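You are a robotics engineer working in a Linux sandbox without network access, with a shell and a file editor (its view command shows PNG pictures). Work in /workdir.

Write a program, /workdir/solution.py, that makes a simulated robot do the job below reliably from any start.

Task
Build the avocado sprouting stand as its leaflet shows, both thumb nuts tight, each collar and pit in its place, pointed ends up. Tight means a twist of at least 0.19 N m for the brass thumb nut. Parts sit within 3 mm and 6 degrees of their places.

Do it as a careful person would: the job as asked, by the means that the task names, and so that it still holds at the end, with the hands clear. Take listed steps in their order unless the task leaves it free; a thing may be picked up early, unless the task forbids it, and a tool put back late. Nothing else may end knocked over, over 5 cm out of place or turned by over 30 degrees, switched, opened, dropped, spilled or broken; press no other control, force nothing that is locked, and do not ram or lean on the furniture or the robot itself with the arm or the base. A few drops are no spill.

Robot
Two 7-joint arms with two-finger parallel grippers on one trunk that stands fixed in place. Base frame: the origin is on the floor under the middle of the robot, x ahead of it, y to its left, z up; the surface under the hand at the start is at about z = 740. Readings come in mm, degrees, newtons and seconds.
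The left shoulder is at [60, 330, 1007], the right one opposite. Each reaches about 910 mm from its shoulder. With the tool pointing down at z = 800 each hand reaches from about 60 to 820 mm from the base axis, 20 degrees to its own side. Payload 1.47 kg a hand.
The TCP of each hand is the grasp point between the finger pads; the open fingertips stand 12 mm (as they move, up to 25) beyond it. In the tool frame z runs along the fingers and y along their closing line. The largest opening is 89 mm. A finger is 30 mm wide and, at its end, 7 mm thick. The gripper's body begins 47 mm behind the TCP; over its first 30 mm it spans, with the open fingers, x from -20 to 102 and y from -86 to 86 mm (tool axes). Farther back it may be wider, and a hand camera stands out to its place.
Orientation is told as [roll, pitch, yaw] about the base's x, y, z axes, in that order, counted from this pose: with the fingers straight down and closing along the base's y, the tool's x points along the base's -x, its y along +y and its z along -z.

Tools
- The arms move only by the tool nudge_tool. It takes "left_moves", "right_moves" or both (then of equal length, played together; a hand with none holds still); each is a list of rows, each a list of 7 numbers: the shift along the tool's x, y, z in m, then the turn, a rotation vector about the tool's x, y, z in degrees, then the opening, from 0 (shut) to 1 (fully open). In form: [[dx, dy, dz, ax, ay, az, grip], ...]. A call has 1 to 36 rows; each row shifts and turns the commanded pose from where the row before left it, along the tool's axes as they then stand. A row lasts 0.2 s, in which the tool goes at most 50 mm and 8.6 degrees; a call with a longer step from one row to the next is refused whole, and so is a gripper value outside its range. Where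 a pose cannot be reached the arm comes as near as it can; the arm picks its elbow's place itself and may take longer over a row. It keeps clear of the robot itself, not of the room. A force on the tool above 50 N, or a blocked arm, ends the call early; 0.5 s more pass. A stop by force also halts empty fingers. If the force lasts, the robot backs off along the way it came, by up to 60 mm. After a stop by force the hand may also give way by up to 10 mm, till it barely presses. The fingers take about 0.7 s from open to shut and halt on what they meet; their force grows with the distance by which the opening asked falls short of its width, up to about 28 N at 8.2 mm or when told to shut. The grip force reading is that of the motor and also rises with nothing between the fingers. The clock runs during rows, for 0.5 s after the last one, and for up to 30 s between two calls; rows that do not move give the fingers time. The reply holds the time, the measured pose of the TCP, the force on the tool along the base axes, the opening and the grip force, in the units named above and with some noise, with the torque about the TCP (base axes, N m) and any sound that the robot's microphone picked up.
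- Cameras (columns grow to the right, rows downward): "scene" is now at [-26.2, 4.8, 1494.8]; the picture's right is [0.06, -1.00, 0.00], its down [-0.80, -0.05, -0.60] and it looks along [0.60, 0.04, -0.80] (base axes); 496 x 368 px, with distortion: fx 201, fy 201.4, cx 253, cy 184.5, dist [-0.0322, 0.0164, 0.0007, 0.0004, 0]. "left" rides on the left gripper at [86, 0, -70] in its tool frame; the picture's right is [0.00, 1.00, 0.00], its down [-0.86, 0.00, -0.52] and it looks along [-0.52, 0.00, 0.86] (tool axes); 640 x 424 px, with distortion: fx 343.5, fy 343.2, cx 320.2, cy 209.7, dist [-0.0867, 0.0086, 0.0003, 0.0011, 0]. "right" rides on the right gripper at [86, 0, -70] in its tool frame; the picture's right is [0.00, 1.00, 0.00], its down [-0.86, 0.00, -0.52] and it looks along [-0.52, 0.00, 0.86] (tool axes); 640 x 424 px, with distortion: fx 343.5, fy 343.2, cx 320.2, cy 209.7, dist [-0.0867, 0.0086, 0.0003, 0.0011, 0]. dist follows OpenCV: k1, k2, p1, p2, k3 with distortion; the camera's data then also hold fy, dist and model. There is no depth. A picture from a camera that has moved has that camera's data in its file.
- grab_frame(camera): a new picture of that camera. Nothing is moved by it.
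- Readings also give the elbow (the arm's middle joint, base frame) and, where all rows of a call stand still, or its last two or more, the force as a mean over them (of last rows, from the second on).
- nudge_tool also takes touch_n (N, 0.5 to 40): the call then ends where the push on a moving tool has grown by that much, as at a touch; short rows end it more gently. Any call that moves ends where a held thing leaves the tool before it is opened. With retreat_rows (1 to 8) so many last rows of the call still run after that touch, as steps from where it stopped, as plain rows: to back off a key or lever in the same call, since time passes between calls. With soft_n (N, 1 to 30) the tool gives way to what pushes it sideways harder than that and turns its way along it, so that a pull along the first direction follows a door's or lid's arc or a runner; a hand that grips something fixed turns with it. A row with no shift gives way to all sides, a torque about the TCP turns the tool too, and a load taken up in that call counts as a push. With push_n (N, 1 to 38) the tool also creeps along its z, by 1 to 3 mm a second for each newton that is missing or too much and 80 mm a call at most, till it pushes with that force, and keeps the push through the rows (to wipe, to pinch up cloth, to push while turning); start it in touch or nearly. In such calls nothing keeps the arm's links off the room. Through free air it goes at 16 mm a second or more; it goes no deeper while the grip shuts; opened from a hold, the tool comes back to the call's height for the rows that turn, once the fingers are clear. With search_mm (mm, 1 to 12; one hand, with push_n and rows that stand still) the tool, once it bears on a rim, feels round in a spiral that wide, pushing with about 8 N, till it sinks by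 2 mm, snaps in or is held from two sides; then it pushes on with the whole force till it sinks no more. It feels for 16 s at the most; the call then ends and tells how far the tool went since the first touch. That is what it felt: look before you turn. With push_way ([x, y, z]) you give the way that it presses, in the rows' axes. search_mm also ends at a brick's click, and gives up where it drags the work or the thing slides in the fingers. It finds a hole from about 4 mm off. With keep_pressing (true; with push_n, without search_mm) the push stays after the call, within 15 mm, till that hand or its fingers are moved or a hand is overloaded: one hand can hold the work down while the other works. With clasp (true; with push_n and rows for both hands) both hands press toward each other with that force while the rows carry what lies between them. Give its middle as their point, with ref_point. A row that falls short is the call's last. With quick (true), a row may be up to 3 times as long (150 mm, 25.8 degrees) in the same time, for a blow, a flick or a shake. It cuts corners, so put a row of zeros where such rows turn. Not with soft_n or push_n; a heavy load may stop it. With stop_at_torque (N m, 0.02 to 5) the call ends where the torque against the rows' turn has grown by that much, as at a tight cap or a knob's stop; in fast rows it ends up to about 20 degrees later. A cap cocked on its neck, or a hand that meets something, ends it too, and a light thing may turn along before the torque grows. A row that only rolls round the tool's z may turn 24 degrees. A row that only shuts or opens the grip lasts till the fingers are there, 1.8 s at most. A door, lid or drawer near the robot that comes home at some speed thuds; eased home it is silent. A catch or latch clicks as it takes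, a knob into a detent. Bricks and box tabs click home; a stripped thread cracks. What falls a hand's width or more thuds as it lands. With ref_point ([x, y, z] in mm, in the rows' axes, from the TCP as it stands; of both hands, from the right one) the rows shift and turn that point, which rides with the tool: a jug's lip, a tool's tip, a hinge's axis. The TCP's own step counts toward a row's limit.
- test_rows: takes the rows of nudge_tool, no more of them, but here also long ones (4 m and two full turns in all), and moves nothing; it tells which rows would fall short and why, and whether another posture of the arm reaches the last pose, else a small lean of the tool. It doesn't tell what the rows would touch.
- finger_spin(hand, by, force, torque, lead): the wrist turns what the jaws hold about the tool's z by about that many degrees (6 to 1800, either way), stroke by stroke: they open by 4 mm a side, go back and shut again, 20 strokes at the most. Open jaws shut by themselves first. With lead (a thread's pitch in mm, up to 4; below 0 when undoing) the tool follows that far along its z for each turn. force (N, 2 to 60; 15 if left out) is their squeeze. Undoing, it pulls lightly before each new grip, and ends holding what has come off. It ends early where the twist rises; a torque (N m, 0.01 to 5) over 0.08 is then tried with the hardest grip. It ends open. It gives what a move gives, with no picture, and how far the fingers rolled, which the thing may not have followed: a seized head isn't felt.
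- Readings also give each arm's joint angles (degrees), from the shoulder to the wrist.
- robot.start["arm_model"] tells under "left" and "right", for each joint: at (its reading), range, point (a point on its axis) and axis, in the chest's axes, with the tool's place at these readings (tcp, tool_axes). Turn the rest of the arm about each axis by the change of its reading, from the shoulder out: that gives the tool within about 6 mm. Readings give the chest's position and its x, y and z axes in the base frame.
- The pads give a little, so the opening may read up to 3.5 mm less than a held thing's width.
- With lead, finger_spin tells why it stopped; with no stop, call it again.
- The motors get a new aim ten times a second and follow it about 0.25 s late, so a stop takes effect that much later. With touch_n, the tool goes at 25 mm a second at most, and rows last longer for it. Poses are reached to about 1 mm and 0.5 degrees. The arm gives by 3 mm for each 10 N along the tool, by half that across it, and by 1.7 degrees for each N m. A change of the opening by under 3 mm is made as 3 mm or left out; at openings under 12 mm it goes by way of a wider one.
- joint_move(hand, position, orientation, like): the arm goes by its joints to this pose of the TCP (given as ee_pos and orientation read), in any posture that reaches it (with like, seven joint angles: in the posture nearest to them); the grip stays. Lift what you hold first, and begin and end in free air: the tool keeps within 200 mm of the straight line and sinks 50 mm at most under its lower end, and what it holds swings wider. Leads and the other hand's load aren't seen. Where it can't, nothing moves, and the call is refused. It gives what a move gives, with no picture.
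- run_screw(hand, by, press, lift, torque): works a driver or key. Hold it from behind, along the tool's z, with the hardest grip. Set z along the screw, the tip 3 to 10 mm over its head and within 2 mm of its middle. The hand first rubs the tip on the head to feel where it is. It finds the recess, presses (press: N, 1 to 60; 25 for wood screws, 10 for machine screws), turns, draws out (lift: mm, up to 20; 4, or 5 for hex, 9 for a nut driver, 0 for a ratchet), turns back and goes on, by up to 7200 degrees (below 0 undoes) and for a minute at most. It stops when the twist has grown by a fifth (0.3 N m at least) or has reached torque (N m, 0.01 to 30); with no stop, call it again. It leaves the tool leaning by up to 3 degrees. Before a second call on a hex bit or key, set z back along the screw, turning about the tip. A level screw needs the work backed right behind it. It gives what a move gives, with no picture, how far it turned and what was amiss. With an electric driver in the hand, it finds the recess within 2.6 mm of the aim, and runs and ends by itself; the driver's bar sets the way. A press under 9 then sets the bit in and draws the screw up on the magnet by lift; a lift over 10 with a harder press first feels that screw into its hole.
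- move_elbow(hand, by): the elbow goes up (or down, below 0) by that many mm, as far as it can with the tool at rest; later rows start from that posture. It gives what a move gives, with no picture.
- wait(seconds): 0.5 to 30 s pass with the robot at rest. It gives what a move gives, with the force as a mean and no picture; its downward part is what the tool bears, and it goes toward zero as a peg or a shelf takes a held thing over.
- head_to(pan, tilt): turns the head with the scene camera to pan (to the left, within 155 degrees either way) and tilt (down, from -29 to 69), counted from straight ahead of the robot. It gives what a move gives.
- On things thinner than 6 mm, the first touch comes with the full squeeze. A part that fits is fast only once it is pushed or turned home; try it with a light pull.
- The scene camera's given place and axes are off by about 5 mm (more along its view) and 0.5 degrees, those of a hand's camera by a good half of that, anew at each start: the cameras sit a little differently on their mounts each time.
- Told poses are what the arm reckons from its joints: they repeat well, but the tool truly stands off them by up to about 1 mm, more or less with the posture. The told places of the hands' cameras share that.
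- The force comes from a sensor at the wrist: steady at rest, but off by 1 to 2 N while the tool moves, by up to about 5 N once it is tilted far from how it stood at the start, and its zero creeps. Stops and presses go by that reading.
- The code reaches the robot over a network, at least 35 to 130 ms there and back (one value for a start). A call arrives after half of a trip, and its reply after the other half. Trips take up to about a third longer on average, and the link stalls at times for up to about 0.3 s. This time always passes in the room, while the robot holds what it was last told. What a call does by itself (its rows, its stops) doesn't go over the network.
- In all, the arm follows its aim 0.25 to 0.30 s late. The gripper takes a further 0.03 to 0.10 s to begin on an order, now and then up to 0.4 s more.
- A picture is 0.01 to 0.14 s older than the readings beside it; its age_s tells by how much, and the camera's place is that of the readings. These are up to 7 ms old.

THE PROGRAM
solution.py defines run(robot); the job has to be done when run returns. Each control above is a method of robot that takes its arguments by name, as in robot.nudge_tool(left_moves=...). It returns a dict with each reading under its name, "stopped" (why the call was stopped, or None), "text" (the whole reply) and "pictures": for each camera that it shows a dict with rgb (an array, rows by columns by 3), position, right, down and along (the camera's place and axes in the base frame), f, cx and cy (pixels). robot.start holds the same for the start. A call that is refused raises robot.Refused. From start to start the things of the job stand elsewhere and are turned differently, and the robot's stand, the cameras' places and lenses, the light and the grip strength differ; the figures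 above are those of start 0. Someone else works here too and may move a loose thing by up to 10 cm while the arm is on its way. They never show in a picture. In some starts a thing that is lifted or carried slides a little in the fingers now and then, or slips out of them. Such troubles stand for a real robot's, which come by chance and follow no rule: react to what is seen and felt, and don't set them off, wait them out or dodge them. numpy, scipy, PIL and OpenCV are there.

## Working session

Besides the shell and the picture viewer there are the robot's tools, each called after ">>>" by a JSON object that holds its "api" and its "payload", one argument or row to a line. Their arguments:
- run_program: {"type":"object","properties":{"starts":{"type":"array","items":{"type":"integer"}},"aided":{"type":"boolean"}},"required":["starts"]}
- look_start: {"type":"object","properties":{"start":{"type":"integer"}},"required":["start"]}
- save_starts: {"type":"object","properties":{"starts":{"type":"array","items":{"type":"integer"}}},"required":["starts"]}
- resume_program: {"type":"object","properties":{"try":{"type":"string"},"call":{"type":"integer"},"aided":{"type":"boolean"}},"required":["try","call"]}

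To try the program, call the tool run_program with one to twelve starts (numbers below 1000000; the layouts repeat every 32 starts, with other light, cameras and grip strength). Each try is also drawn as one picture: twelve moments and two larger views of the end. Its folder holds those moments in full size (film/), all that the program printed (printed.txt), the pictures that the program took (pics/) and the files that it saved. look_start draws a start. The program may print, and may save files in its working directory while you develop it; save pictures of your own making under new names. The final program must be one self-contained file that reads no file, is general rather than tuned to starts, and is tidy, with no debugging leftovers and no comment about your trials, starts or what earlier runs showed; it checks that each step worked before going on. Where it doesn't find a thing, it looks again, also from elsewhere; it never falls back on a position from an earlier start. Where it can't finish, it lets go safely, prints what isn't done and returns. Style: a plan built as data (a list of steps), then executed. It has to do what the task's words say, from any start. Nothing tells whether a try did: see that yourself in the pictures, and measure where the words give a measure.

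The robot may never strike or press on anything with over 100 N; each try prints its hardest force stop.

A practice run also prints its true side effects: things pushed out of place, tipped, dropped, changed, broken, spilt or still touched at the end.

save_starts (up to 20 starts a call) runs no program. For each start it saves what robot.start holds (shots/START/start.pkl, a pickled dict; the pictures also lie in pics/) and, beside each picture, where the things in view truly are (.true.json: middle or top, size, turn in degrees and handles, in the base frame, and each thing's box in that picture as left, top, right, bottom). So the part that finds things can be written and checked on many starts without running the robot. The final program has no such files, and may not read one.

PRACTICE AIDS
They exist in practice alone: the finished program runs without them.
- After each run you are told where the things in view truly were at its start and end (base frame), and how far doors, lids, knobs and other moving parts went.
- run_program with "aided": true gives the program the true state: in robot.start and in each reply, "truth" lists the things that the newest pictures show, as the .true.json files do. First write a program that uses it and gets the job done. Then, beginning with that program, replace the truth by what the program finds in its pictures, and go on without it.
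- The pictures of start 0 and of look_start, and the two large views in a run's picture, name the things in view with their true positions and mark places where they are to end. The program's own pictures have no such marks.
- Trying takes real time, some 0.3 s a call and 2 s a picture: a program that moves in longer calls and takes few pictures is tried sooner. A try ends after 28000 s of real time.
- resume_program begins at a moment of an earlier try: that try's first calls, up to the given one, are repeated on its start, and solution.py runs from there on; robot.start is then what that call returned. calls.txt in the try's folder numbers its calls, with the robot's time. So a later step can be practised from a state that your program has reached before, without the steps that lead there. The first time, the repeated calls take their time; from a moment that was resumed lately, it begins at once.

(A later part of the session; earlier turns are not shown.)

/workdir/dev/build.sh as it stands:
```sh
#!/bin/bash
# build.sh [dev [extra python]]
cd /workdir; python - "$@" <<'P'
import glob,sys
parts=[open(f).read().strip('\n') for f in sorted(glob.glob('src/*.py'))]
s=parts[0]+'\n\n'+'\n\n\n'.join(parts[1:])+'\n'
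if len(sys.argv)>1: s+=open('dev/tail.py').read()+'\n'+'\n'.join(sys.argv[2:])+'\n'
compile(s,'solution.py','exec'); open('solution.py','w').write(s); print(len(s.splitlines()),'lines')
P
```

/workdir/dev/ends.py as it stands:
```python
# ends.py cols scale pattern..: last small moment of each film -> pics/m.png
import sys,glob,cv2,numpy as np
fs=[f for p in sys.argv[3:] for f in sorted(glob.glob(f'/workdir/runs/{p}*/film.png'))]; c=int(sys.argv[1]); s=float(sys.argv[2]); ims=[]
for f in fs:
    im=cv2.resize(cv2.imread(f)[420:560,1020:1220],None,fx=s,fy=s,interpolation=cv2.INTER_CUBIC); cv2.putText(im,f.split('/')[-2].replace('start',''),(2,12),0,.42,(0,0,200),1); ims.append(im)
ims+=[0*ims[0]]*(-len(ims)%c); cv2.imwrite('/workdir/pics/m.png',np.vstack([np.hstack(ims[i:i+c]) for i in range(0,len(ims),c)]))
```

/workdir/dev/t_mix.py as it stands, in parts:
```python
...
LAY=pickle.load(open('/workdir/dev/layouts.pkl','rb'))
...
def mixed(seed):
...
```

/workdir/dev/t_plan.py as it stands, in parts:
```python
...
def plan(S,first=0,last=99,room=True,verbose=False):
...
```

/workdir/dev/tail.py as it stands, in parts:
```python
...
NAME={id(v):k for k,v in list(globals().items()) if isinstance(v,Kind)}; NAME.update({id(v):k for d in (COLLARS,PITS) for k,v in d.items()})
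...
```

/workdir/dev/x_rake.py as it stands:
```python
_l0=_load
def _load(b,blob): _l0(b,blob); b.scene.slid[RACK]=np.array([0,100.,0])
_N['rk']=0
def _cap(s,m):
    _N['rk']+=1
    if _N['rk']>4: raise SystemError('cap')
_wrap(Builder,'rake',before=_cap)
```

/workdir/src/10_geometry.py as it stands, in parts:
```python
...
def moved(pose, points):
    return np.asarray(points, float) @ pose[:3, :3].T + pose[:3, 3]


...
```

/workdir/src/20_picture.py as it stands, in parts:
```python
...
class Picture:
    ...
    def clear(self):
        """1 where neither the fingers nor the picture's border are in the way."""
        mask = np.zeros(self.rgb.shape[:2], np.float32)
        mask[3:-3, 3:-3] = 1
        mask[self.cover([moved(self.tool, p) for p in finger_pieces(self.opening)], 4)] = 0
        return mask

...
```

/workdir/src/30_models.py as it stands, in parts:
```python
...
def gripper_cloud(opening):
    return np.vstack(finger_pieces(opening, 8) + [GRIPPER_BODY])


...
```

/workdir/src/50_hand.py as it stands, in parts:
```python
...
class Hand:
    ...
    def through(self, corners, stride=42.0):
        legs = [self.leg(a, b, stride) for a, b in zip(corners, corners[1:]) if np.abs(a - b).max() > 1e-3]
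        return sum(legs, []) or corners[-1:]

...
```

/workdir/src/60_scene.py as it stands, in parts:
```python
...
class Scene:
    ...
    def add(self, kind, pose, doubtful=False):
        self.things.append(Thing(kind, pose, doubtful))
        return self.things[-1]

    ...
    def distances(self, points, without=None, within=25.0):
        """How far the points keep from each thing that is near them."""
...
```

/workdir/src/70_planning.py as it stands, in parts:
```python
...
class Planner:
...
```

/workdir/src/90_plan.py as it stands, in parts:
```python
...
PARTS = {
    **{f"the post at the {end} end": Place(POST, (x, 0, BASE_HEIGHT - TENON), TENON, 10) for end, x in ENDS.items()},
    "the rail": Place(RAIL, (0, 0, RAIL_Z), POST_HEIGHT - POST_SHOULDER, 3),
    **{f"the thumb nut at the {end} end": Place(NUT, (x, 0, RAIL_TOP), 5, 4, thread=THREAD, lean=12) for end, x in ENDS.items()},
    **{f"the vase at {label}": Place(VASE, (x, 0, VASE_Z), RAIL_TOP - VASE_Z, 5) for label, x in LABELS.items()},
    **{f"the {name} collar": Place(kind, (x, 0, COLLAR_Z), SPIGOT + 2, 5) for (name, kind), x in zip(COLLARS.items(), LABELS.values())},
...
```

```bash
cd /workdir && cat > dev/t_graze.py <<'E'
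# t_graze.py first count: which things do accepted carrying routes run into? (negative first = real layouts)
import sys; sys.argv,Z=sys.argv[:1],sys.argv[1:]
exec(open('/workdir/dev/t_mix.py').read())
_route=Planner.route; HITS=[]
def route(self,h,goal):
    R=_route(self,h,goal); S=self.scene
    cloud=np.vstack([gripper_cloud(round(h.opening)),moved(h.hold,h.part.kind.cloud)])
    ends=[S.distances(moved(T,cloud),h.part) for T in (h.aim,goal)]; worst={}
    for T in h.through([h.aim]+R,8.):
        for t,d in S.distances(moved(T,cloud),h.part).items(): worst[t]=min(worst.get(t,99),d)
    for t,d in worst.items():
        if d<0 and d<min(e.get(t,25) for e in ends)-1: HITS.append(f'{NAME[id(h.part.kind)]}x{NAME[id(t.kind)]}{d:.0f}')
    return R
Planner.route=route
def four(s):
    HITS.clear()
    if s<0:
        d=LAY[-s-1]; S=Scene(list(PARTS.values())); S.table=d['table']; S.clutter=d.get('clutter',S.clutter)
        for n,v in d['things']:
            t=S.add(KIND[n],v['pose'])
            if n=='BASE': S.base=t
    else: S=mixed(s)
    txt=plan(S); bad=any(w in txt for w in('FAIL','LOOP','NOROUTE'))
    print(f'L{-s-1}' if s<0 else s,HITS or '',txt if bad or HITS else '',flush=True)
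four.__module__='__main__'
import multiprocessing as mp
with mp.Pool(int(Z[2]) if len(Z)>2 else 2) as P: P.map(four,range(int(Z[0]),int(Z[0])+int(Z[1])),1)
E
nproc; (nice python dev/t_graze.py -32 32 1 > dev/graze1.txt 2>&1 &) ; sleep 5; python dev/resume.py 042_start298 p109 99 @dev/x_rake.py
```

```text
2
2771 lines
try 042_start298 call [361] step 13
```

>>> {"api": "resume_program", "payload": {
  "try": "042_start298",
  "call": 361
}}

```text
start 298: the program ran to its end; ended at 1453 s after 151 calls; force stops 0; side effects: none; picture: runs/044_start298/film.png
truly, at the start (base frame, mm): sprouting stand base middle [646.0, 40.0, 751.0], turned -90.0 degrees; stand post middle [455.0, 294.0, 791.0], turned -95.0 degrees; stand post middle [450.0, 238.0, 791.0], turned -95.0 degrees; vase rail middle [431.0, -124.0, 762.0], turned -179.0 degrees; glass vase middle [738.0, 81.0, 790.0], turned -119.0 degrees; white pit collar middle [530.0, -267.0, 749.0], turned 147.0 degrees; bare avocado pit middle [732.0, -213.0, 809.0], turned -88.0 degrees; glass vase middle [440.0, 72.0, 790.0], turned -29.0 degrees; teal pit collar middle [867.0, -312.0, 749.0], turned 82.0 degrees; sprouted avocado pit middle [734.0, -273.0, 807.0], turned -88.0 degrees; glass vase middle [627.0, 274.0, 790.0], turned 154.0 degrees; yellow pit collar middle [405.0, -114.0, 749.0], turned 41.0 degrees; leafy avocado pit middle [938.0, -174.0, 761.0], turned -53.0 degrees; bamboo stake middle [736.0, -309.0, 852.0], turned -88.0 degrees; brass thumb nut middle [704.0, 366.0, 748.0], turned -102.0 degrees; brass thumb nut middle [349.0, 380.0, 748.0], turned -51.0 degrees
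truly, at the end (base frame, mm): sprouting stand base middle [645.0, 40.0, 751.0], turned -90.0 degrees; stand post middle [646.0, -90.0, 793.0], turned -93.0 degrees; stand post middle [645.0, 170.0, 793.0], turned -2.0 degrees; vase rail middle [646.0, 39.0, 824.0], turned -90.0 degrees; glass vase middle [646.0, -38.0, 806.0], turned -164.0 degrees; white pit collar middle [645.0, 118.0, 857.0], turned 159.0 degrees; bare avocado pit middle [645.0, 118.0, 874.0], turned -103.0 degrees; glass vase middle [646.0, 117.0, 806.0], turned -59.0 degrees; teal pit collar middle [646.0, 40.0, 857.0], turned 82.0 degrees; sprouted avocado pit middle [646.0, 40.0, 871.0], turned 34.0 degrees; glass vase middle [646.0, 39.0, 806.0], turned 108.0 degrees; yellow pit collar middle [646.0, -37.0, 857.0], turned 56.0 degrees; leafy avocado pit middle [646.0, -35.0, 893.0], turned 111.0 degrees; bamboo stake middle [667.0, 0.0, 846.0], turned -88.0 degrees; brass thumb nut middle [646.0, -90.0, 837.0], turned 137.0 degrees; brass thumb nut middle [645.0, 170.0, 837.0], turned -95.0 degrees
The stand is built.
```

```bash
cd /workdir; cat dev/graze1.txt | awk 'NF>1' | cut -c1-300; wc -l dev/graze1.txt; grep -v "    hold\|    meas\|    study" runs/044_start298/log.txt | grep "MOVE\|TROUBLE\|EXAMINED\|touch_n': 1[45]\|STEP\|SITS\|PUT BACK\|STOCK" | cut -c1-200; grep "study RACK" runs/044_start298/log.txt
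```

```text
18 dev/graze1.txt
STEP 13 the leafy pit t1053.4 cpu 0
EXAMINED STAKE True  [ 400.3 -139.5  743. ] [ 0.  1. -0.] 
  MOVE leafy [ 911.  -204.4  757. ] right final=False to [ 852.1 -238.4  757. ] cost 76 [115.   0. -65.] c38 [115.   0. -65.] c38
  #18 t1120 r nudge_ n17 {'touch_n': 14} p[ 856.9 -226.7  789.8] a[115.   -0.1 -64.9] F[ 0.8 -0.2  0.9] w0.0  q[-14  70  38  61 117   4 -69]
EXAMINED leafy True  [ 891.9 -235.3  758.1] [ 0.5  0.8 -0. ] 
  MOVE leafy [ 891.9 -235.3  758.1] right final=False to [ 823.9 -235.3  758.1] cost 20 [120.   0. -45.] c10 [120.   0. -45.] c10
  #35 t1187 r nudge_ n17 {'touch_n': 14} p[ 831.8 -221.   793.6] a[120.1   0.2 -45. ] F[ 0.8 -0.1  0.9] w0.0  q[11 56 -5 74 72 18  6]
EXAMINED leafy True  [ 870.5 -232.3  757.8] [ 0.2  1.  -0. ] 
  MOVE leafy [ 870.5 -232.3  757.8] right final=False to [ 423.  -240.   757.5] cost 144 [-83.   0.  29.] c40 [-165.   10.    0.] c1
EXAMINED leafy True  [ 424.9 -239.6  758.8] [ 1.  0. -0.] 
  MOVE leafy [ 424.9 -239.6  758.8] right final=True to [645.9 -39.4 852.5] cost 58 [-179.  -31.   -0.] c7 [-150.   60.   -0.] c50
SITS leafy True 2 [0.2 1.2 0.6] tilt 1.1 [ 1.1 -0. ] 
STEP 14 the stake t1310.0 cpu 67
  MOVE STAKE [ 400.3 -139.5  743. ] right final=True to [667.    0.5 746. ] cost 56 [-90. -30.   0.] c24 [170.  60.   0.] c32
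SITS STAKE True 1 [-1.  -0.8 -0. ] tilt 0.0 [-0. -0.] 
PUT BACK [  0. 100.   0.] [0. 0. 0.]
  #117 t1363 r nudge_ n17 {'touch_n': 15} p[ 734.6 -196.1  805.3] a[-88.4  15.1   0.2] F[0.4 1.1 0.1] w52.0  q[ 13  54 -10  65  26  63 -97]
  MOVE NUT [645.8 170.  829. ] left final=True to [645.6 169.4 829. ] cost 7 [90. -0.  0.] c3 [90. -0.  0.] c3
  MOVE NUT [645.4 -90.9 829. ] right final=True to [645.8 -91.1 829. ] cost 11 [-180.   -0.  -30.] c5 [-180.   -0.  -30.] c5
SITS bare True 2 [1.  1.5 0.6] tilt 2.7 [-1.8 -2. ] 
SITS sprouted True 2 [-0.   1.6  0.3] tilt 1.5 [ 1.2 -0.9] 
SITS leafy True 2 [0.2 1.5 0.3] tilt 0.9 [0.5 0.7] 
    study RACK p[33] ag1.56 at[ 733.  -124.7  740.4] d[ 0.4 -0.9  0. ] r[0.  0.  0.3]
    study RACK p[34] ag1.19 at[ 733.4 -124.7  740.4] d[0.4 0.  0. ] r[ 0.  -0.  -0.1]
    study RACK p[35] ag1.33 at[ 734.6 -190.1  740.4] d[0.3 2.8 0. ] r[-0.  -0.   0.2]
```

View /workdir/runs/044_start298/film.png

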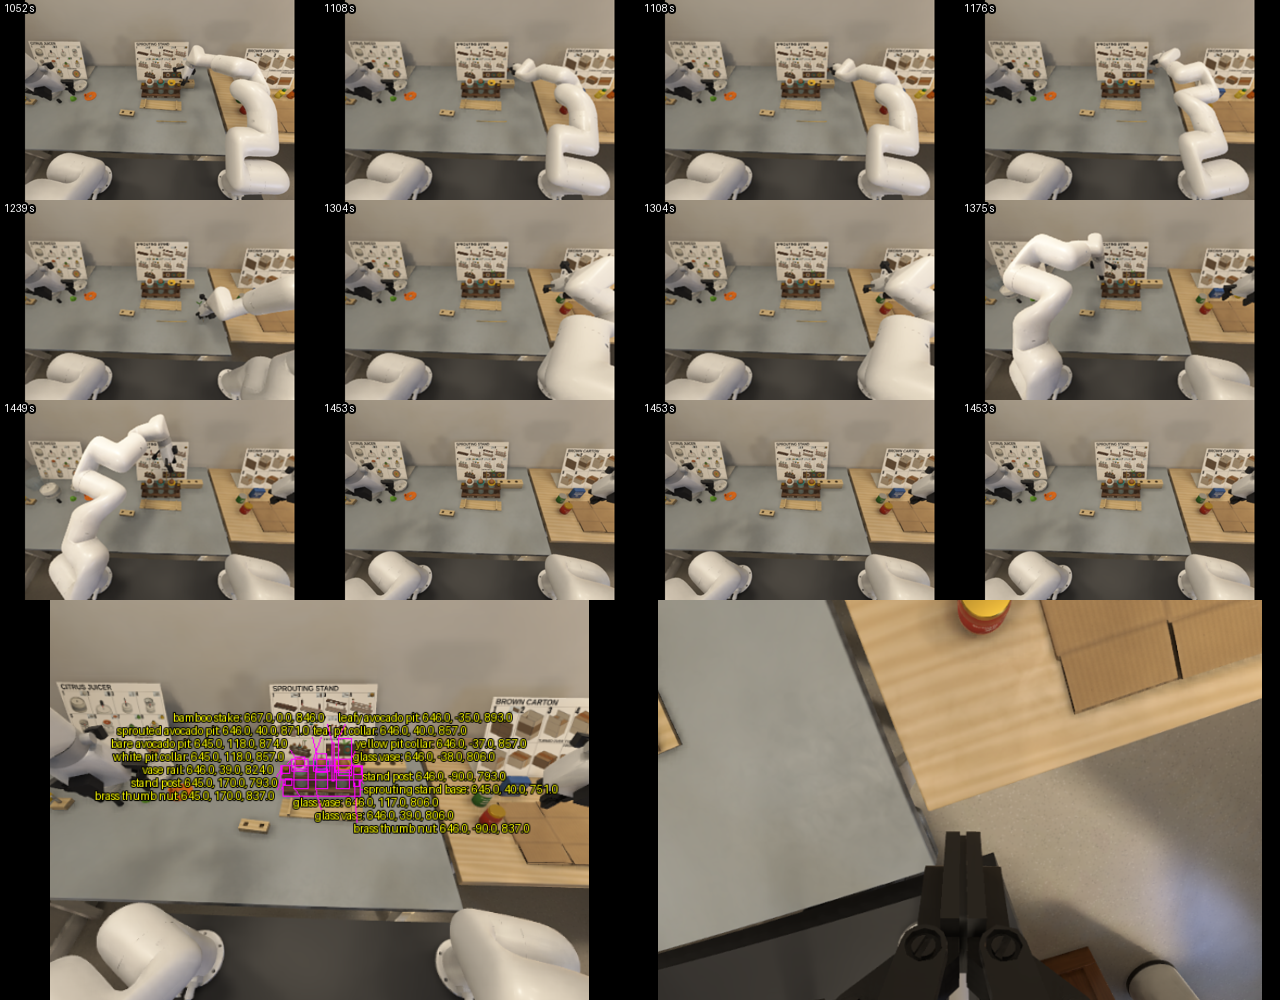

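```bash
cd /workdir; while pgrep -f t_graze >/dev/null; do sleep 5; done; wc -l dev/graze1.txt; awk 'NF>1' dev/graze1.txt | cut -c1-300; (python dev/t_graze.py 10 60 2 > dev/graze2.txt 2>&1 &)
```

```text
32 dev/graze1.txt
```

```bash
cd /workdir && sleep 10; timeout 570 bash -c 'while pgrep -f "t_graze.p[y]" >/dev/null; do sleep 5; done'; wc -l dev/graze2.txt; awk 'NF>1' dev/graze2.txt | cut -c1-330
```

```text
27 dev/graze2.txt
24  ROOM BASE>T:l0/0c22[-35. -20.] FAIL leafy STAK:r60/60c121 [35s max 20]
30  FAIL leafy [74s max 69]
```

```bash
cd /workdir && timeout 570 bash -c 'while pgrep -f "t_graze.p[y]" >/dev/null; do sleep 5; done'; pkill -f "t_graze.p[y]"; wc -l dev/graze2.txt; awk 'NF>1' dev/graze2.txt | cut -c1-330; dev/build.sh dev
```

```text
58 dev/graze2.txt
24  ROOM BASE>T:l0/0c22[-35. -20.] FAIL leafy STAK:r60/60c121 [35s max 20]
30  FAIL leafy [74s max 69]
48 ['leafyxSTAKE-3'] VASE>T:l0/0c29 leaf>T:r25/20c151 leaf:l-30/60c58 STAK:l60/60c61 [17s max 8]
53  FAIL leafy [55s max 50]
61  FAIL RAIL RACK>T:r0/0c40[-20. -35.] leaf>T:r5/10c97 leaf:r-30/60c57 [51s max 36]
2762 lines
```

>>> {"api": "run_program", "payload": {
  "starts": [362,394,426,371,359,360,374,355]
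}}

```text
start 362: the program ran to its end; ended at 1476 s after 557 calls; force stops 0; side effects: none; picture: runs/045_start362/film.png
truly, at the start (base frame, mm): sprouting stand base middle [646.0, 40.0, 751.0], turned -90.0 degrees; stand post middle [455.0, 294.0, 791.0], turned -95.0 degrees; stand post middle [450.0, 238.0, 791.0], turned -95.0 degrees; vase rail middle [431.0, -124.0, 762.0], turned -179.0 degrees; glass vase middle [738.0, 81.0, 790.0], turned -119.0 degrees; white pit collar middle [530.0, -267.0, 749.0], turned 147.0 degrees; bare avocado pit middle [732.0, -213.0, 809.0], turned -88.0 degrees; glass vase middle [440.0, 72.0, 790.0], turned -29.0 degrees; teal pit collar middle [867.0, -312.0, 749.0], turned 82.0 degrees; sprouted avocado pit middle [734.0, -273.0, 807.0], turned -88.0 degrees; glass vase middle [627.0, 274.0, 790.0], turned 154.0 degrees; yellow pit collar middle [405.0, -114.0, 749.0], turned 41.0 degrees; leafy avocado pit middle [938.0, -174.0, 761.0], turned -53.0 degrees; bamboo stake middle [736.0, -309.0, 852.0], turned -88.0 degrees; brass thumb nut middle [704.0, 366.0, 748.0], turned -102.0 degrees; brass thumb nut middle [349.0, 380.0, 748.0], turned -51.0 degrees
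truly, at the end (base frame, mm): sprouting stand base middle [645.0, 40.0, 751.0], turned -90.0 degrees; stand post middle [645.0, -90.0, 793.0], turned -93.0 degrees; stand post middle [645.0, 170.0, 793.0], turned -3.0 degrees; vase rail middle [646.0, 40.0, 824.0], turned -90.0 degrees; glass vase middle [645.0, -37.0, 806.0], turned -164.0 degrees; white pit collar middle [646.0, 119.0, 857.0], turned 162.0 degrees; bare avocado pit middle [646.0, 119.0, 874.0], turned -88.0 degrees; glass vase middle [646.0, 119.0, 806.0], turned -59.0 degrees; teal pit collar middle [646.0, 41.0, 857.0], turned 82.0 degrees; sprouted avocado pit middle [646.0, 41.0, 871.0], turned 34.0 degrees; glass vase middle [646.0, 41.0, 806.0], turned 124.0 degrees; yellow pit collar middle [645.0, -38.0, 857.0], turned 56.0 degrees; leafy avocado pit middle [644.0, -35.0, 893.0], turned 140.0 degrees; bamboo stake middle [667.0, 1.0, 846.0], turned -147.0 degrees; brass thumb nut middle [645.0, 170.0, 837.0], turned -131.0 degrees; brass thumb nut middle [645.0, -90.0, 837.0], turned -131.0 degrees
Trouble with the thumb nut at the NEW end: the part slipped out of the fingers.
Trouble with the sprouted pit: the part does not sit right.
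Trouble with the leafy pit: the part has shifted.
The stand is built.

start 394: the program ran to its end; ended at 1289 s after 509 calls; force stops 0; side effects: none; picture: runs/045_start394/film.png
truly, at the start (base frame, mm): sprouting stand base middle [646.0, 40.0, 751.0], turned -90.0 degrees; stand post middle [455.0, 294.0, 791.0], turned -95.0 degrees; stand post middle [450.0, 238.0, 791.0], turned -95.0 degrees; vase rail middle [431.0, -124.0, 762.0], turned -179.0 degrees; glass vase middle [738.0, 81.0, 790.0], turned -119.0 degrees; white pit collar middle [530.0, -267.0, 749.0], turned 147.0 degrees; bare avocado pit middle [732.0, -213.0, 809.0], turned -88.0 degrees; glass vase middle [440.0, 72.0, 790.0], turned -29.0 degrees; teal pit collar middle [867.0, -312.0, 749.0], turned 82.0 degrees; sprouted avocado pit middle [734.0, -273.0, 807.0], turned -88.0 degrees; glass vase middle [627.0, 274.0, 790.0], turned 154.0 degrees; yellow pit collar middle [405.0, -114.0, 749.0], turned 41.0 degrees; leafy avocado pit middle [938.0, -174.0, 761.0], turned -53.0 degrees; bamboo stake middle [736.0, -309.0, 852.0], turned -88.0 degrees; brass thumb nut middle [704.0, 366.0, 748.0], turned -102.0 degrees; brass thumb nut middle [349.0, 380.0, 748.0], turned -51.0 degrees
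truly, at the end (base frame, mm): sprouting stand base middle [645.0, 40.0, 751.0], turned -90.0 degrees; stand post middle [645.0, -90.0, 793.0], turned -92.0 degrees; stand post middle [645.0, 170.0, 793.0], turned -2.0 degrees; vase rail middle [645.0, 41.0, 824.0], turned -90.0 degrees; glass vase middle [646.0, -38.0, 806.0], turned -163.0 degrees; white pit collar middle [645.0, 118.0, 857.0], turned 162.0 degrees; bare avocado pit middle [645.0, 118.0, 874.0], turned -117.0 degrees; glass vase middle [645.0, 118.0, 806.0], turned -59.0 degrees; teal pit collar middle [645.0, 40.0, 857.0], turned 82.0 degrees; sprouted avocado pit middle [645.0, 40.0, 871.0], turned 47.0 degrees; glass vase middle [645.0, 40.0, 806.0], turned 109.0 degrees; yellow pit collar middle [646.0, -38.0, 857.0], turned 56.0 degrees; leafy avocado pit middle [644.0, -37.0, 893.0], turned 164.0 degrees; bamboo stake middle [666.0, 2.0, 846.0], turned -13.0 degrees; brass thumb nut middle [645.0, -90.0, 837.0], turned 139.0 degrees; brass thumb nut middle [645.0, 170.0, 837.0], turned -95.0 degrees
Trouble with the sprouted pit: the part does not sit right.
Trouble with the leafy pit: the board is not where it was slid to.
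Trouble with putting back what was slid aside: the part is not where it was seen.
The stand is built.

start 426: the program ran to its end; ended at 1685 s after 648 calls; force stops 0; side effects: none; picture: runs/045_start426/film.png
truly, at the start (base frame, mm): sprouting stand base middle [646.0, 40.0, 751.0], turned -90.0 degrees; stand post middle [455.0, 294.0, 791.0], turned -95.0 degrees; stand post middle [450.0, 238.0, 791.0], turned -95.0 degrees; vase rail middle [431.0, -124.0, 762.0], turned -179.0 degrees; glass vase middle [738.0, 81.0, 790.0], turned -119.0 degrees; white pit collar middle [530.0, -267.0, 749.0], turned 147.0 degrees; bare avocado pit middle [732.0, -213.0, 809.0], turned -88.0 degrees; glass vase middle [440.0, 72.0, 790.0], turned -29.0 degrees; teal pit collar middle [867.0, -312.0, 749.0], turned 82.0 degrees; sprouted avocado pit middle [734.0, -273.0, 807.0], turned -88.0 degrees; glass vase middle [627.0, 274.0, 790.0], turned 154.0 degrees; yellow pit collar middle [405.0, -114.0, 749.0], turned 41.0 degrees; leafy avocado pit middle [938.0, -174.0, 761.0], turned -53.0 degrees; bamboo stake middle [736.0, -309.0, 852.0], turned -88.0 degrees; brass thumb nut middle [704.0, 366.0, 748.0], turned -102.0 degrees; brass thumb nut middle [349.0, 380.0, 748.0], turned -51.0 degrees
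truly, at the end (base frame, mm): sprouting stand base middle [646.0, 40.0, 751.0], turned -90.0 degrees; stand post middle [646.0, -90.0, 793.0], turned -93.0 degrees; stand post middle [646.0, 170.0, 793.0], turned -2.0 degrees; vase rail middle [646.0, 41.0, 824.0], turned -90.0 degrees; glass vase middle [646.0, -37.0, 806.0], turned -164.0 degrees; white pit collar middle [646.0, 119.0, 857.0], turned 162.0 degrees; bare avocado pit middle [646.0, 119.0, 874.0], turned -51.0 degrees; glass vase middle [646.0, 119.0, 806.0], turned -62.0 degrees; teal pit collar middle [646.0, 40.0, 857.0], turned 84.0 degrees; sprouted avocado pit middle [646.0, 40.0, 871.0], turned 59.0 degrees; glass vase middle [646.0, 40.0, 806.0], turned 107.0 degrees; yellow pit collar middle [647.0, -37.0, 857.0], turned 56.0 degrees; leafy avocado pit middle [648.0, -35.0, 893.0], turned 56.0 degrees; bamboo stake middle [667.0, 2.0, 846.0], turned -72.0 degrees; brass thumb nut middle [646.0, -90.0, 837.0], turned 140.0 degrees; brass thumb nut middle [646.0, 170.0, 837.0], turned -94.0 degrees
truly, parts that move: brown carton left bottom flap turns from 90 (shut) to 0 (open) degrees: 0 at the start, 0 to 0 on the way, 0 at the end
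Trouble with the bare pit: the part does not sit right.
Trouble with the sprouted pit: the part does not sit right.
Trouble with the sprouted pit: the part does not sit right.
Trouble with the leafy pit: the board is not where it was slid to.
Trouble with the leafy pit: the part is not where it was seen.
Trouble with the stake: the part is not where it was seen.
Trouble with putting back what was slid aside: the board is not where it was slid to.
The stand is built.

start 371: the program ran to its end; ended at 549 s after 219 calls; force stops 0; side effects: none; picture: runs/045_start371/film.png
truly, at the start (base frame, mm): sprouting stand base middle [637.0, -4.0, 751.0], turned -89.0 degrees; stand post middle [568.0, 285.0, 791.0], turned -83.0 degrees; stand post middle [575.0, 229.0, 791.0], turned -83.0 degrees; vase rail middle [452.0, -181.0, 744.0], turned -76.0 degrees; glass vase middle [438.0, 227.0, 790.0], turned -79.0 degrees; white pit collar middle [740.0, -69.0, 749.0], turned -152.0 degrees; bare avocado pit middle [732.0, -299.0, 809.0], turned -89.0 degrees; glass vase middle [380.0, 18.0, 790.0], turned 123.0 degrees; teal pit collar middle [827.0, -387.0, 749.0], turned 151.0 degrees; sprouted avocado pit middle [733.0, -359.0, 807.0], turned -89.0 degrees; glass vase middle [655.0, 196.0, 790.0], turned -148.0 degrees; yellow pit collar middle [637.0, -257.0, 749.0], turned -122.0 degrees; leafy avocado pit middle [838.0, -272.0, 755.0], turned -36.0 degrees; bamboo stake middle [734.0, -395.0, 852.0], turned -89.0 degrees; brass thumb nut middle [642.0, 397.0, 748.0], turned 104.0 degrees; brass thumb nut middle [548.0, 438.0, 748.0], turned 97.0 degrees
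truly, at the end (base frame, mm): sprouting stand base middle [637.0, -5.0, 751.0], turned -89.0 degrees; stand post middle [639.0, -135.0, 793.0], turned -88.0 degrees; stand post middle [634.0, 125.0, 793.0], turned -91.0 degrees; vase rail middle [637.0, -4.0, 824.0], turned -89.0 degrees; glass vase middle [438.0, 227.0, 790.0], turned -79.0 degrees; white pit collar middle [740.0, -69.0, 749.0], turned -152.0 degrees; bare avocado pit middle [732.0, -299.0, 809.0], turned -89.0 degrees; glass vase middle [380.0, 18.0, 790.0], turned 123.0 degrees; teal pit collar middle [827.0, -387.0, 749.0], turned 151.0 degrees; sprouted avocado pit middle [733.0, -359.0, 807.0], turned -89.0 degrees; glass vase middle [655.0, 196.0, 790.0], turned -148.0 degrees; yellow pit collar middle [637.0, -257.0, 749.0], turned -122.0 degrees; leafy avocado pit middle [838.0, -272.0, 755.0], turned -36.0 degrees; bamboo stake middle [734.0, -395.0, 852.0], turned -89.0 degrees; brass thumb nut middle [395.0, -117.0, 752.0], turned 134.0 degrees; brass thumb nut middle [634.0, 125.0, 837.0], turned 55.0 degrees
Trouble with the thumb nut at the IN LEAF end: the part slipped out of the fingers.
Trouble with the thumb nut at the IN LEAF end: the part has shifted.
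Trouble with the thumb nut at the IN LEAF end: the part has shifted.
Trouble with the thumb nut at the IN LEAF end: the part has shifted.
Trouble with the thumb nut at the IN LEAF end: the part has shifted.
Trouble with the thumb nut at the IN LEAF end: the part has shifted.
Trouble with the thumb nut at the IN LEAF end: the part has shifted.
Trouble with the thumb nut at the IN LEAF end: the part has shifted.
Trouble with the thumb nut at the IN LEAF end: the part has shifted.
Stopped because the part has shifted. Not done: the thumb nut at the IN LEAF end, the vase at NEW, the vase at SPROUTED, the vase at IN LEAF, the white collar, the teal collar, the yellow collar, the bare pit, the sprouted pit, the leafy pit, the stake, putting back what was slid aside, pressing on the thumb nut at the NEW end, pressing on the thumb nut at the IN LEAF end, the last check.

start 359: the program ran to its end; ended at 1296 s after 526 calls; force stops 0; side effects: none; picture: runs/045_start359/film.png
truly, at the start (base frame, mm): sprouting stand base middle [630.0, -124.0, 751.0], turned -90.0 degrees; stand post middle [483.0, 153.0, 791.0], turned -61.0 degrees; stand post middle [511.0, 104.0, 791.0], turned -61.0 degrees; vase rail middle [439.0, -265.0, 759.0], turned -76.0 degrees; glass vase middle [721.0, -132.0, 790.0], turned -54.0 degrees; white pit collar middle [526.0, -456.0, 749.0], turned 1.0 degrees; bare avocado pit middle [715.0, -392.0, 809.0], turned -100.0 degrees; glass vase middle [632.0, 194.0, 790.0], turned -179.0 degrees; teal pit collar middle [411.0, -205.0, 749.0], turned 172.0 degrees; sprouted avocado pit middle [706.0, -451.0, 807.0], turned -100.0 degrees; glass vase middle [680.0, 72.0, 790.0], turned -4.0 degrees; yellow pit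 collar middle [565.0, -335.0, 749.0], turned 145.0 degrees; leafy avocado pit middle [788.0, -446.0, 755.0], turned 10.0 degrees; bamboo stake middle [700.0, -486.0, 852.0], turned -100.0 degrees; brass thumb nut middle [589.0, 307.0, 748.0], turned -73.0 degrees; brass thumb nut middle [483.0, 262.0, 748.0], turned -96.0 degrees
truly, at the end (base frame, mm): sprouting stand base middle [629.0, -126.0, 751.0], turned -89.0 degrees; stand post middle [630.0, -256.0, 793.0], turned -92.0 degrees; stand post middle [627.0, 4.0, 793.0], turned -2.0 degrees; vase rail middle [629.0, -126.0, 824.0], turned -89.0 degrees; glass vase middle [629.0, -125.0, 806.0], turned -38.0 degrees; white pit collar middle [627.0, -47.0, 857.0], turned 62.0 degrees; bare avocado pit middle [627.0, -47.0, 874.0], turned -38.0 degrees; glass vase middle [628.0, -48.0, 806.0], turned 136.0 degrees; teal pit collar middle [629.0, -125.0, 857.0], turned -157.0 degrees; sprouted avocado pit middle [629.0, -125.0, 871.0], turned -9.0 degrees; glass vase middle [629.0, -204.0, 806.0], turned 27.0 degrees; yellow pit collar middle [629.0, -203.0, 857.0], turned -168.0 degrees; leafy avocado pit middle [631.0, -202.0, 893.0], turned 41.0 degrees; bamboo stake middle [650.0, -164.0, 846.0], turned -22.0 degrees; brass thumb nut middle [630.0, -256.0, 837.0], turned -179.0 degrees; brass thumb nut middle [627.0, 4.0, 837.0], turned -124.0 degrees
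Trouble with the leafy pit: the part has shifted.
Trouble with the stake: the part is not where it was seen.
Trouble with the last check: the part does not sit right.
The stand is built.

start 360: the program ran to its end; ended at 1245 s after 480 calls; force stops 0; side effects: none; picture: runs/045_start360/film.png
truly, at the start (base frame, mm): sprouting stand base middle [654.0, -18.0, 751.0], turned -95.0 degrees; stand post middle [548.0, 254.0, 791.0], turned -87.0 degrees; stand post middle [551.0, 198.0, 791.0], turned -87.0 degrees; vase rail middle [541.0, -74.0, 762.0], turned 92.0 degrees; glass vase middle [748.0, -90.0, 790.0], turned 89.0 degrees; white pit collar middle [544.0, -269.0, 749.0], turned 11.0 degrees; bare avocado pit middle [731.0, -342.0, 809.0], turned -93.0 degrees; glass vase middle [675.0, 184.0, 790.0], turned -85.0 degrees; teal pit collar middle [545.0, -381.0, 749.0], turned -29.0 degrees; sprouted avocado pit middle [728.0, -402.0, 807.0], turned -93.0 degrees; glass vase middle [415.0, 61.0, 790.0], turned -178.0 degrees; yellow pit collar middle [395.0, -80.0, 749.0], turned -97.0 degrees; leafy avocado pit middle [787.0, -478.0, 755.0], turned -33.0 degrees; bamboo stake middle [726.0, -437.0, 852.0], turned -93.0 degrees; brass thumb nut middle [689.0, 309.0, 748.0], turned -118.0 degrees; brass thumb nut middle [627.0, 262.0, 748.0], turned 179.0 degrees
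truly, at the end (base frame, mm): sprouting stand base middle [653.0, -18.0, 751.0], turned -95.0 degrees; stand post middle [643.0, -148.0, 793.0], turned -97.0 degrees; stand post middle [664.0, 111.0, 793.0], turned -97.0 degrees; vase rail middle [653.0, -18.0, 824.0], turned -94.0 degrees; glass vase middle [647.0, -96.0, 806.0], turned 130.0 degrees; white pit collar middle [659.0, 60.0, 857.0], turned 35.0 degrees; bare avocado pit middle [659.0, 60.0, 874.0], turned -84.0 degrees; glass vase middle [653.0, -18.0, 806.0], turned -119.0 degrees; teal pit collar middle [653.0, -18.0, 857.0], turned 11.0 degrees; sprouted avocado pit middle [653.0, -18.0, 871.0], turned -112.0 degrees; glass vase middle [659.0, 59.0, 806.0], turned 148.0 degrees; yellow pit collar middle [647.0, -96.0, 857.0], turned -86.0 degrees; leafy avocado pit middle [647.0, -95.0, 893.0], turned 60.0 degrees; bamboo stake middle [671.0, -59.0, 846.0], turned -23.0 degrees; brass thumb nut middle [664.0, 111.0, 837.0], turned -155.0 degrees; brass thumb nut middle [643.0, -148.0, 837.0], turned 98.0 degrees
Trouble with the white collar: the fingers did not close on the part.
Trouble with the sprouted pit: the part does not sit right.
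Trouble with the stake: the part is not where it was seen.
The stand is built.

start 374: the program ran to its end; ended at 1134 s after 422 calls; force stops 0; side effects: none; picture: runs/045_start374/film.png
truly, at the start (base frame, mm): sprouting stand base middle [642.0, 65.0, 751.0], turned -95.0 degrees; stand post middle [651.0, 358.0, 791.0], turned -100.0 degrees; stand post middle [641.0, 303.0, 791.0], turned -100.0 degrees; vase rail middle [540.0, -208.0, 760.0], turned 4.0 degrees; glass vase middle [378.0, 197.0, 790.0], turned 135.0 degrees; white pit collar middle [591.0, -220.0, 749.0], turned -90.0 degrees; bare avocado pit middle [741.0, -185.0, 809.0], turned -90.0 degrees; glass vase middle [729.0, 362.0, 790.0], turned 123.0 degrees; teal pit collar middle [569.0, -131.0, 749.0], turned -96.0 degrees; sprouted avocado pit middle [741.0, -245.0, 807.0], turned -90.0 degrees; glass vase middle [740.0, 119.0, 790.0], turned -83.0 degrees; yellow pit collar middle [565.0, -298.0, 749.0], turned -167.0 degrees; leafy avocado pit middle [835.0, -231.0, 755.0], turned -25.0 degrees; bamboo stake middle [741.0, -280.0, 852.0], turned -90.0 degrees; brass thumb nut middle [537.0, 427.0, 748.0], turned -174.0 degrees; brass thumb nut middle [548.0, 329.0, 748.0], turned 58.0 degrees
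truly, at the end (base frame, mm): sprouting stand base middle [641.0, 66.0, 751.0], turned -95.0 degrees; stand post middle [630.0, -63.0, 793.0], turned -98.0 degrees; stand post middle [652.0, 196.0, 793.0], turned 172.0 degrees; vase rail middle [641.0, 67.0, 824.0], turned -95.0 degrees; glass vase middle [649.0, 144.0, 806.0], turned 100.0 degrees; white pit collar middle [649.0, 144.0, 857.0], turned -80.0 degrees; bare avocado pit middle [649.0, 144.0, 874.0], turned -95.0 degrees; glass vase middle [642.0, 67.0, 806.0], turned 73.0 degrees; teal pit collar middle [642.0, 67.0, 857.0], turned -70.0 degrees; sprouted avocado pit middle [642.0, 67.0, 871.0], turned 10.0 degrees; glass vase middle [634.0, -11.0, 806.0], turned -133.0 degrees; yellow pit collar middle [634.0, -11.0, 857.0], turned -127.0 degrees; leafy avocado pit middle [636.0, -10.0, 893.0], turned 39.0 degrees; bamboo stake middle [659.0, 25.0, 846.0], turned -35.0 degrees; brass thumb nut middle [630.0, -63.0, 837.0], turned 137.0 degrees; brass thumb nut middle [652.0, 196.0, 837.0], turned 24.0 degrees
truly, parts that move: brown carton left bottom flap turns from 90 (shut) to 0 (open) degrees: 0 at the start, 0 to 0 on the way, 0 at the end
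Trouble with the vase at IN LEAF: the part has shifted.
The stand is built.

start 355: the program ran to its end; ended at 1259 s after 457 calls; force stops 0; side effects: none; picture: runs/045_start355/film.png
truly, at the start (base frame, mm): sprouting stand base middle [646.0, 90.0, 751.0], turned -90.0 degrees; stand post middle [543.0, 379.0, 791.0], turned -90.0 degrees; stand post middle [544.0, 323.0, 791.0], turned -90.0 degrees; vase rail middle [479.0, 47.0, 759.0], turned 103.0 degrees; glass vase middle [676.0, 319.0, 790.0], turned 26.0 degrees; white pit collar middle [610.0, -276.0, 749.0], turned 22.0 degrees; bare avocado pit middle [714.0, -165.0, 809.0], turned -82.0 degrees; glass vase middle [751.0, 291.0, 790.0], turned -86.0 degrees; teal pit collar middle [629.0, -187.0, 749.0], turned 179.0 degrees; sprouted avocado pit middle [723.0, -224.0, 807.0], turned -82.0 degrees; glass vase middle [752.0, 417.0, 790.0], turned -106.0 degrees; yellow pit collar middle [490.0, -159.0, 749.0], turned -57.0 degrees; leafy avocado pit middle [728.0, 155.0, 764.0], turned 69.0 degrees; bamboo stake middle [728.0, -259.0, 852.0], turned -82.0 degrees; brass thumb nut middle [373.0, 402.0, 748.0], turned 57.0 degrees; brass thumb nut middle [351.0, 293.0, 748.0], turned 144.0 degrees
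truly, at the end (base frame, mm): sprouting stand base middle [606.0, 92.0, 751.0], turned -91.0 degrees; stand post middle [608.0, 222.0, 793.0], turned 176.0 degrees; vase rail middle [606.0, 92.0, 824.0], turned -91.0 degrees; glass vase middle [606.0, 171.0, 806.0], turned -35.0 degrees; white pit collar middle [606.0, 171.0, 857.0], turned 51.0 degrees; bare avocado pit middle [607.0, 171.0, 874.0], turned 128.0 degrees; glass vase middle [606.0, 92.0, 806.0], turned -132.0 degrees; teal pit collar middle [606.0, 93.0, 857.0], turned -152.0 degrees; sprouted avocado pit middle [606.0, 93.0, 871.0], turned 7.0 degrees; glass vase middle [604.0, 14.0, 806.0], turned -167.0 degrees; yellow pit collar middle [604.0, 14.0, 857.0], turned -58.0 degrees; leafy avocado pit middle [604.0, 16.0, 893.0], turned 110.0 degrees; bamboo stake middle [625.0, 53.0, 846.0], turned -143.0 degrees; brass thumb nut middle [608.0, 222.0, 837.0], turned 11.0 degrees; brass thumb nut middle [603.0, -37.0, 837.0], turned 99.0 degrees; salsa jar middle [495.0, -500.0, 778.0], turned -90.0 degrees
truly, parts that move: brown carton left bottom flap turns from 90 (shut) to 0 (open) degrees: 0 at the start, 0 to 0 on the way, 0 at the end; brown carton left wall turns from 90 (shut) to 0 (open) degrees: 2 at the start, 2 to 2 on the way, 2 at the end; brown carton front bottom flap turns from 90 (shut) to 0 (open) degrees: 0 at the start, 0 to 0 on the way, 0 at the end
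Trouble with the bare pit: the part does not sit right.
Trouble with the leafy pit: the part does not sit right.
The stand is built.
```

```bash
cd /workdir; cp -r src src_045; for r in 362 394 426 359 360 374 355; do echo "== $r"; grep "MOVE RACK\|study RACK\|PUT BACK\|TROUBLE the board\|TROUBLE the part is not\|touch_n': 1[45]" runs/045_start$r/log.txt | cut -c1-150; grep STOCK runs/045_start$r/log.txt | grep -o "('RACK'[^)]*)" | tr '\n' ' '; echo; done; python dev/ends.py 4 1.8 045
```

```text
== 362
  MOVE RACK [ 733.  -222.9  740.6] right final=False to [ 733.  -122.9  740.6] cost 177 [-88.  -0.   0.] c3 [-88.  -0.   0.] c12
    study RACK p[121] ag1.67 at[ 732.9 -224.6  740.6] d[-0.1 -1.7  0. ] r[-0. -0. -0.]
    study RACK p[122] ag1.32 at[ 732.9 -224.9  740.6] d[-0.  -0.3  0. ] r[0. 0. 0.]
  #404 t1082 r nudge_ n25 {'touch_n': 15} p[ 732.5 -125.3  802.5] a[-88.2   0.    0. ] F[ 0.2  0.3 -0.2] w52.1  q[ 18  60  -3  52   3  68 -76]
    study RACK p[123] ag1.68 at[ 732.9 -124.1  740.7] d[0.1 0.6 0. ] r[-0.  -0.  -0.2]
  MOVE RACK [ 732.9 -124.1  740.7] right final=False to [ 722.9 -106.8  740.7] cost 165 [-88. -15.   0.] c9 [-88. -15.   0.] c8
    study RACK p[124] ag1.42 at[ 731.5 -120.6  740.7] d[-1.4  3.5 -0. ] r[0.  0.  0.2]
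    study RACK p[125] ag1.82 at[ 733.  -127.3  740.7] d[ 1.4 -6.6  0. ] r[-0. -0. -0.]
  MOVE RACK [ 733.  -127.3  740.7] right final=False to [ 723.  -110.   740.7] cost 167 [-88. -15.   0.] c8 [-88. -15.   0.] c7
    study RACK p[126] ag1.21 at[ 733.6 -124.8  740.7] d[0.6 2.5 0. ] r[-0.  -0.  -0.2]
    study RACK p[127] ag1.85 at[ 733.1 -128.1  740.7] d[-0.5 -3.3 -0. ] r[-0.  -0.   0.1]
  #420 t1143 r nudge_ n5 {'touch_n': 15} p[ 724.6 -144.8  805.4] a[-88.6 -15.3  -0.1] F[ 0.5  0.4 -0.4] w52.1  
    study RACK p[128] ag1.94 at[ 724.1 -108.3  740.7] d[1.1 3.1 0. ] r[-0.  -0.  -0.5]
  #429 t1180 r nudge_ n17 {'touch_n': 14} p[ 858.4 -226.5  793.8] a[120.2   0.1 -54.8] F[ 1.1  0.5 -0.1] w0.0  q[  2  62   9  66  84  14 -14]
PUT BACK [-10.2 116.9   0. ] [0. 0. 0.]
    study RACK p[154] ag1.59 at[ 724.6 -109.5  740.7] d[ 0.5 -1.2  0. ] r[-0.  0.  0.]
    study RACK p[155] ag1.55 at[ 724.2 -108.8  740.7] d[-0.4  0.7  0. ] r[-0.   0.   0.2]
  #525 t1396 r nudge_ n25 {'touch_n': 15} p[ 724.8 -229.8  802.2] a[-88.5  -0.2  -0.1] F[ 0.3  0.5 -0.4] w52.1  q[ 13  51  -7  68   6  61 -86]
    study RACK p[156] ag1.84 at[ 724.4 -209.8  740.8] d[ 0.1 -0.6  0. ] r[-0.  -0.  -0.1]
('RACK', 733, -223, 741) ('RACK', 733, -223, 741) 
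== 394
  MOVE RACK [ 733.2 -223.7  740.5] right final=False to [ 683.2 -310.3  740.5] cost 165 [-88.  -0.   0.] c3 [-88.  -0.   0.] c3
    study RACK p[100] ag1.05 at[ 733.3 -227.6  740.5] d[ 0.1 -4.   0. ] r[-0. -0. -0.]
    study RACK p[101] ag0.95 at[ 733.2 -227.7  740.5] d[-0.1 -0.1  0. ] r[ 0.  -0.   0.1]
  #340 t915 r nudge_ n25 {'touch_n': 15} p[ 683.2 -313.7  802.5] a[-87.9  -0.1  -0.1] F[-0.5  0.5 -0.4] w52.0  q[  5  40  -5  87   4  53 -93]
    study RACK p[102] ag0.87 at[ 683.  -308.6  740.5] d[-0.6  5.3  0. ] r[ 0. -0. -0.]
TROUBLE the board is not where it was slid to
  #373 t992 r nudge_ n17 {'touch_n': 14} p[ 858.8 -228.2  792.9] a[115.    0.  -55.2] F[-0.2  1.3 -0.4] w0.0  q[-17  69  38  76  12  -8  36]
PUT BACK [-49.6 -86.1   0. ] [0. 0. 0.]
    study RACK p[139] ag0.84 at[ 683.3 -309.1  740.2] d[-0.4 -1.2  0. ] r[ 0.  -0.  -0.1]
TROUBLE the part is not where it was seen
    study RACK p[148] ag1.54 at[ 683.9 -308.3  740.5] d[1.  0.3 0. ] r[0.  0.  0.1]
    study RACK p[149] ag1.23 at[ 683.2 -308.3  740.5] d[-0.8  0.   0. ] r[ 0.   0.  -0.2]
  #477 t1213 r nudge_ n17 {'touch_n': 15} p[ 717.2 -249.3  802.9] a[92.3 -0.1  0.2] F[-0.2  0.9  0. ] w52.0  q[ 17  50 -15  73  13  60  88]
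    study RACK p[150] ag1.14 at[ 718.  -250.8  740.5] d[ 1.1 -1.2  0. ] r[0.  0.  0.5]
('RACK', 733, -224, 741) ('RACK', 684, -308, 740) ('RACK', 683, -309, 740) 
== 426
  MOVE RACK [ 732.6 -223.7  740.4] right final=False to [ 682.6 -310.3  740.4] cost 172 [-88.   0.  -0.] c3 [-88.   0.  -0.] c3
    study RACK p[112] ag0.91 at[ 733.9 -228.5  740.4] d[ 1.3 -4.8  0. ] r[-0. -0.  0.]
    study RACK p[113] ag0.95 at[ 732.9 -228.5  740.4] d[-0.9  0.   0. ] r[-0. -0.  0.]
  #367 t989 r nudge_ n25 {'touch_n': 15} p[ 684.1 -315.7  802.7] a[-88.2  -0.2  -0.3] F[-0.2 -0.9  0. ] w51.8  q[-21  45  30  86 -25  56 -76]
    study RACK p[114] ag0.72 at[ 684.2 -315.8  740.4] d[ 0.8 -0.4  0. ] r[ 0.  -0.   0.1]
TROUBLE the board is not where it was slid to
  #406 t1078 r nudge_ n17 {'touch_n': 14} p[ 858.5 -227.4  790.9] a[115.2   0.  -55. ] F[-0.1 -0.8 -0.3] w0.0  q[-14  68  38  72  42  -6   8]
  #423 t1150 r nudge_ n17 {'touch_n': 14} p[ 829.1 -228.5  793.6] a[110.3  -0.1 -44.9] F[-0.6 -1.3  0. ] w0.0  q[15 56 -7 76 75 11 13]
TROUBLE the part is not where it was seen
  #474 t1283 r nudge_ n10 {'touch_n': 14} p[ 842.4 -220.6  794. ] a[115.2  -0.  -45.2] F[-1.1 -1.2  2.8] w0.0  q[-3 59 18 76 32  4 34]
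TROUBLE the part is not where it was seen
PUT BACK [-49.5 -86.9   0. ] [0. 0. 0.]
    study RACK p[183] ag1.18 at[ 683.3 -308.5  740.4] d[-0.8  1.3  0. ] r[ 0.  -0.  -0.4]
    study RACK p[184] ag0.80 at[ 684.  -308.5  740.4] d[ 0.6 -0.   0. ] r[ 0.  -0.   0.1]
  #582 t1525 r nudge_ n17 {'touch_n': 15} p[ 716.7 -249.   802.7] a[-88.1   0.    0.1] F[-0.7 -1.2  0.1] w51.8  q[ 16  49 -14  73  12  59 -91]
    study RACK p[185] ag0.87 at[ 717.7 -251.7  740.4] d[ 1.3 -2.4  0. ] r[-0. -0. -0.]
TROUBLE the board is not where it was slid to
('RACK', 733, -224, 740) ('RACK', 684, -310, 740) ('RACK', 684, -310, 740) ('RACK', 684, -310, 740) 
== 359
  MOVE RACK [ 713.9 -401.4  740.6] right final=False to [ 679.3 -381.4  740.6] cost 24 [-100.    0.    0.] c3 [-100.    0.    0.] c3
    study RACK p[107] ag1.47 at[ 714.1 -399.9  740.6] d[0.2 1.6 0. ] r[ 0.  -0.  -0.1]
    study RACK p[108] ag1.64 at[ 713.9 -399.9  740.7] d[-0.3 -0.1  0. ] r[ 0. -0.  0.]
  #344 t942 r nudge_ n11 {'touch_n': 15} p[ 679.7 -379.4  802.7] a[-99.6   0.1  -0.1] F[-0.3 -0.2 -0.5] w52.0  q[ 11  42 -20  88  17  54 -95]
    study RACK p[109] ag1.30 at[ 679.2 -383.3  740.7] d[-0.6 -3.7  0. ] r[-0.  -0.  -0.1]
TROUBLE the part is not where it was seen
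PUT BACK [-34.1  20.4   0. ] [0. 0. 0.]
('RACK', 714, -401, 741) ('RACK', 714, -401, 741) ('RACK', 714, -401, 741) ('RACK', 679, -381, 741) 
== 360
  MOVE RACK [ 730.2 -351.4  740.3] right final=False to [ 730.2 -311.4  740.3] cost 23 [-94.  -0.   0.] c3 [-94.  -0.   0.] c3
    study RACK p[110] ag1.13 at[ 729.8 -358.2  740.3] d[-0.4 -6.8  0. ] r[ 0. -0.  0.]
    study RACK p[111] ag0.93 at[ 730.2 -358.2  740.3] d[0.4 0.  0. ] r[-0.  0. -0.]
  #362 t978 r nudge_ n10 {'touch_n': 15} p[ 730.3 -319.4  801.5] a[-93.6   0.1  -0.2] F[ 0.9  0.3 -1.1] w52.0  q[  8  51 -12  69  10  61 -91]
    study RACK p[112] ag1.25 at[ 730.8 -314.2  740.3] d[-0.1  5.1  0. ] r[-0. -0. -0.]
TROUBLE the part is not where it was seen
PUT BACK [ 0.7 38.9  0. ] [0. 0. 0.]
('RACK', 730, -351, 740) ('RACK', 730, -351, 740) ('RACK', 730, -314, 741) 
== 374
PUT BACK [0. 0. 0.] [0. 0. 0.]
('RACK', 741, -195, 740) ('RACK', 741, -195, 740) 
== 355
  #50 t127 l nudge_ n10 {'touch_n': 15} p[606.9  91.  756.9] a[89.8 -0.  -0.2] F[ 2.   0.2 -0.4] w83.8  q[ 19  40   5  97  -5  43 -63]
PUT BACK [0. 0. 0.] [0. 0. 0.]
('RACK', 715, -174, 741) 
```

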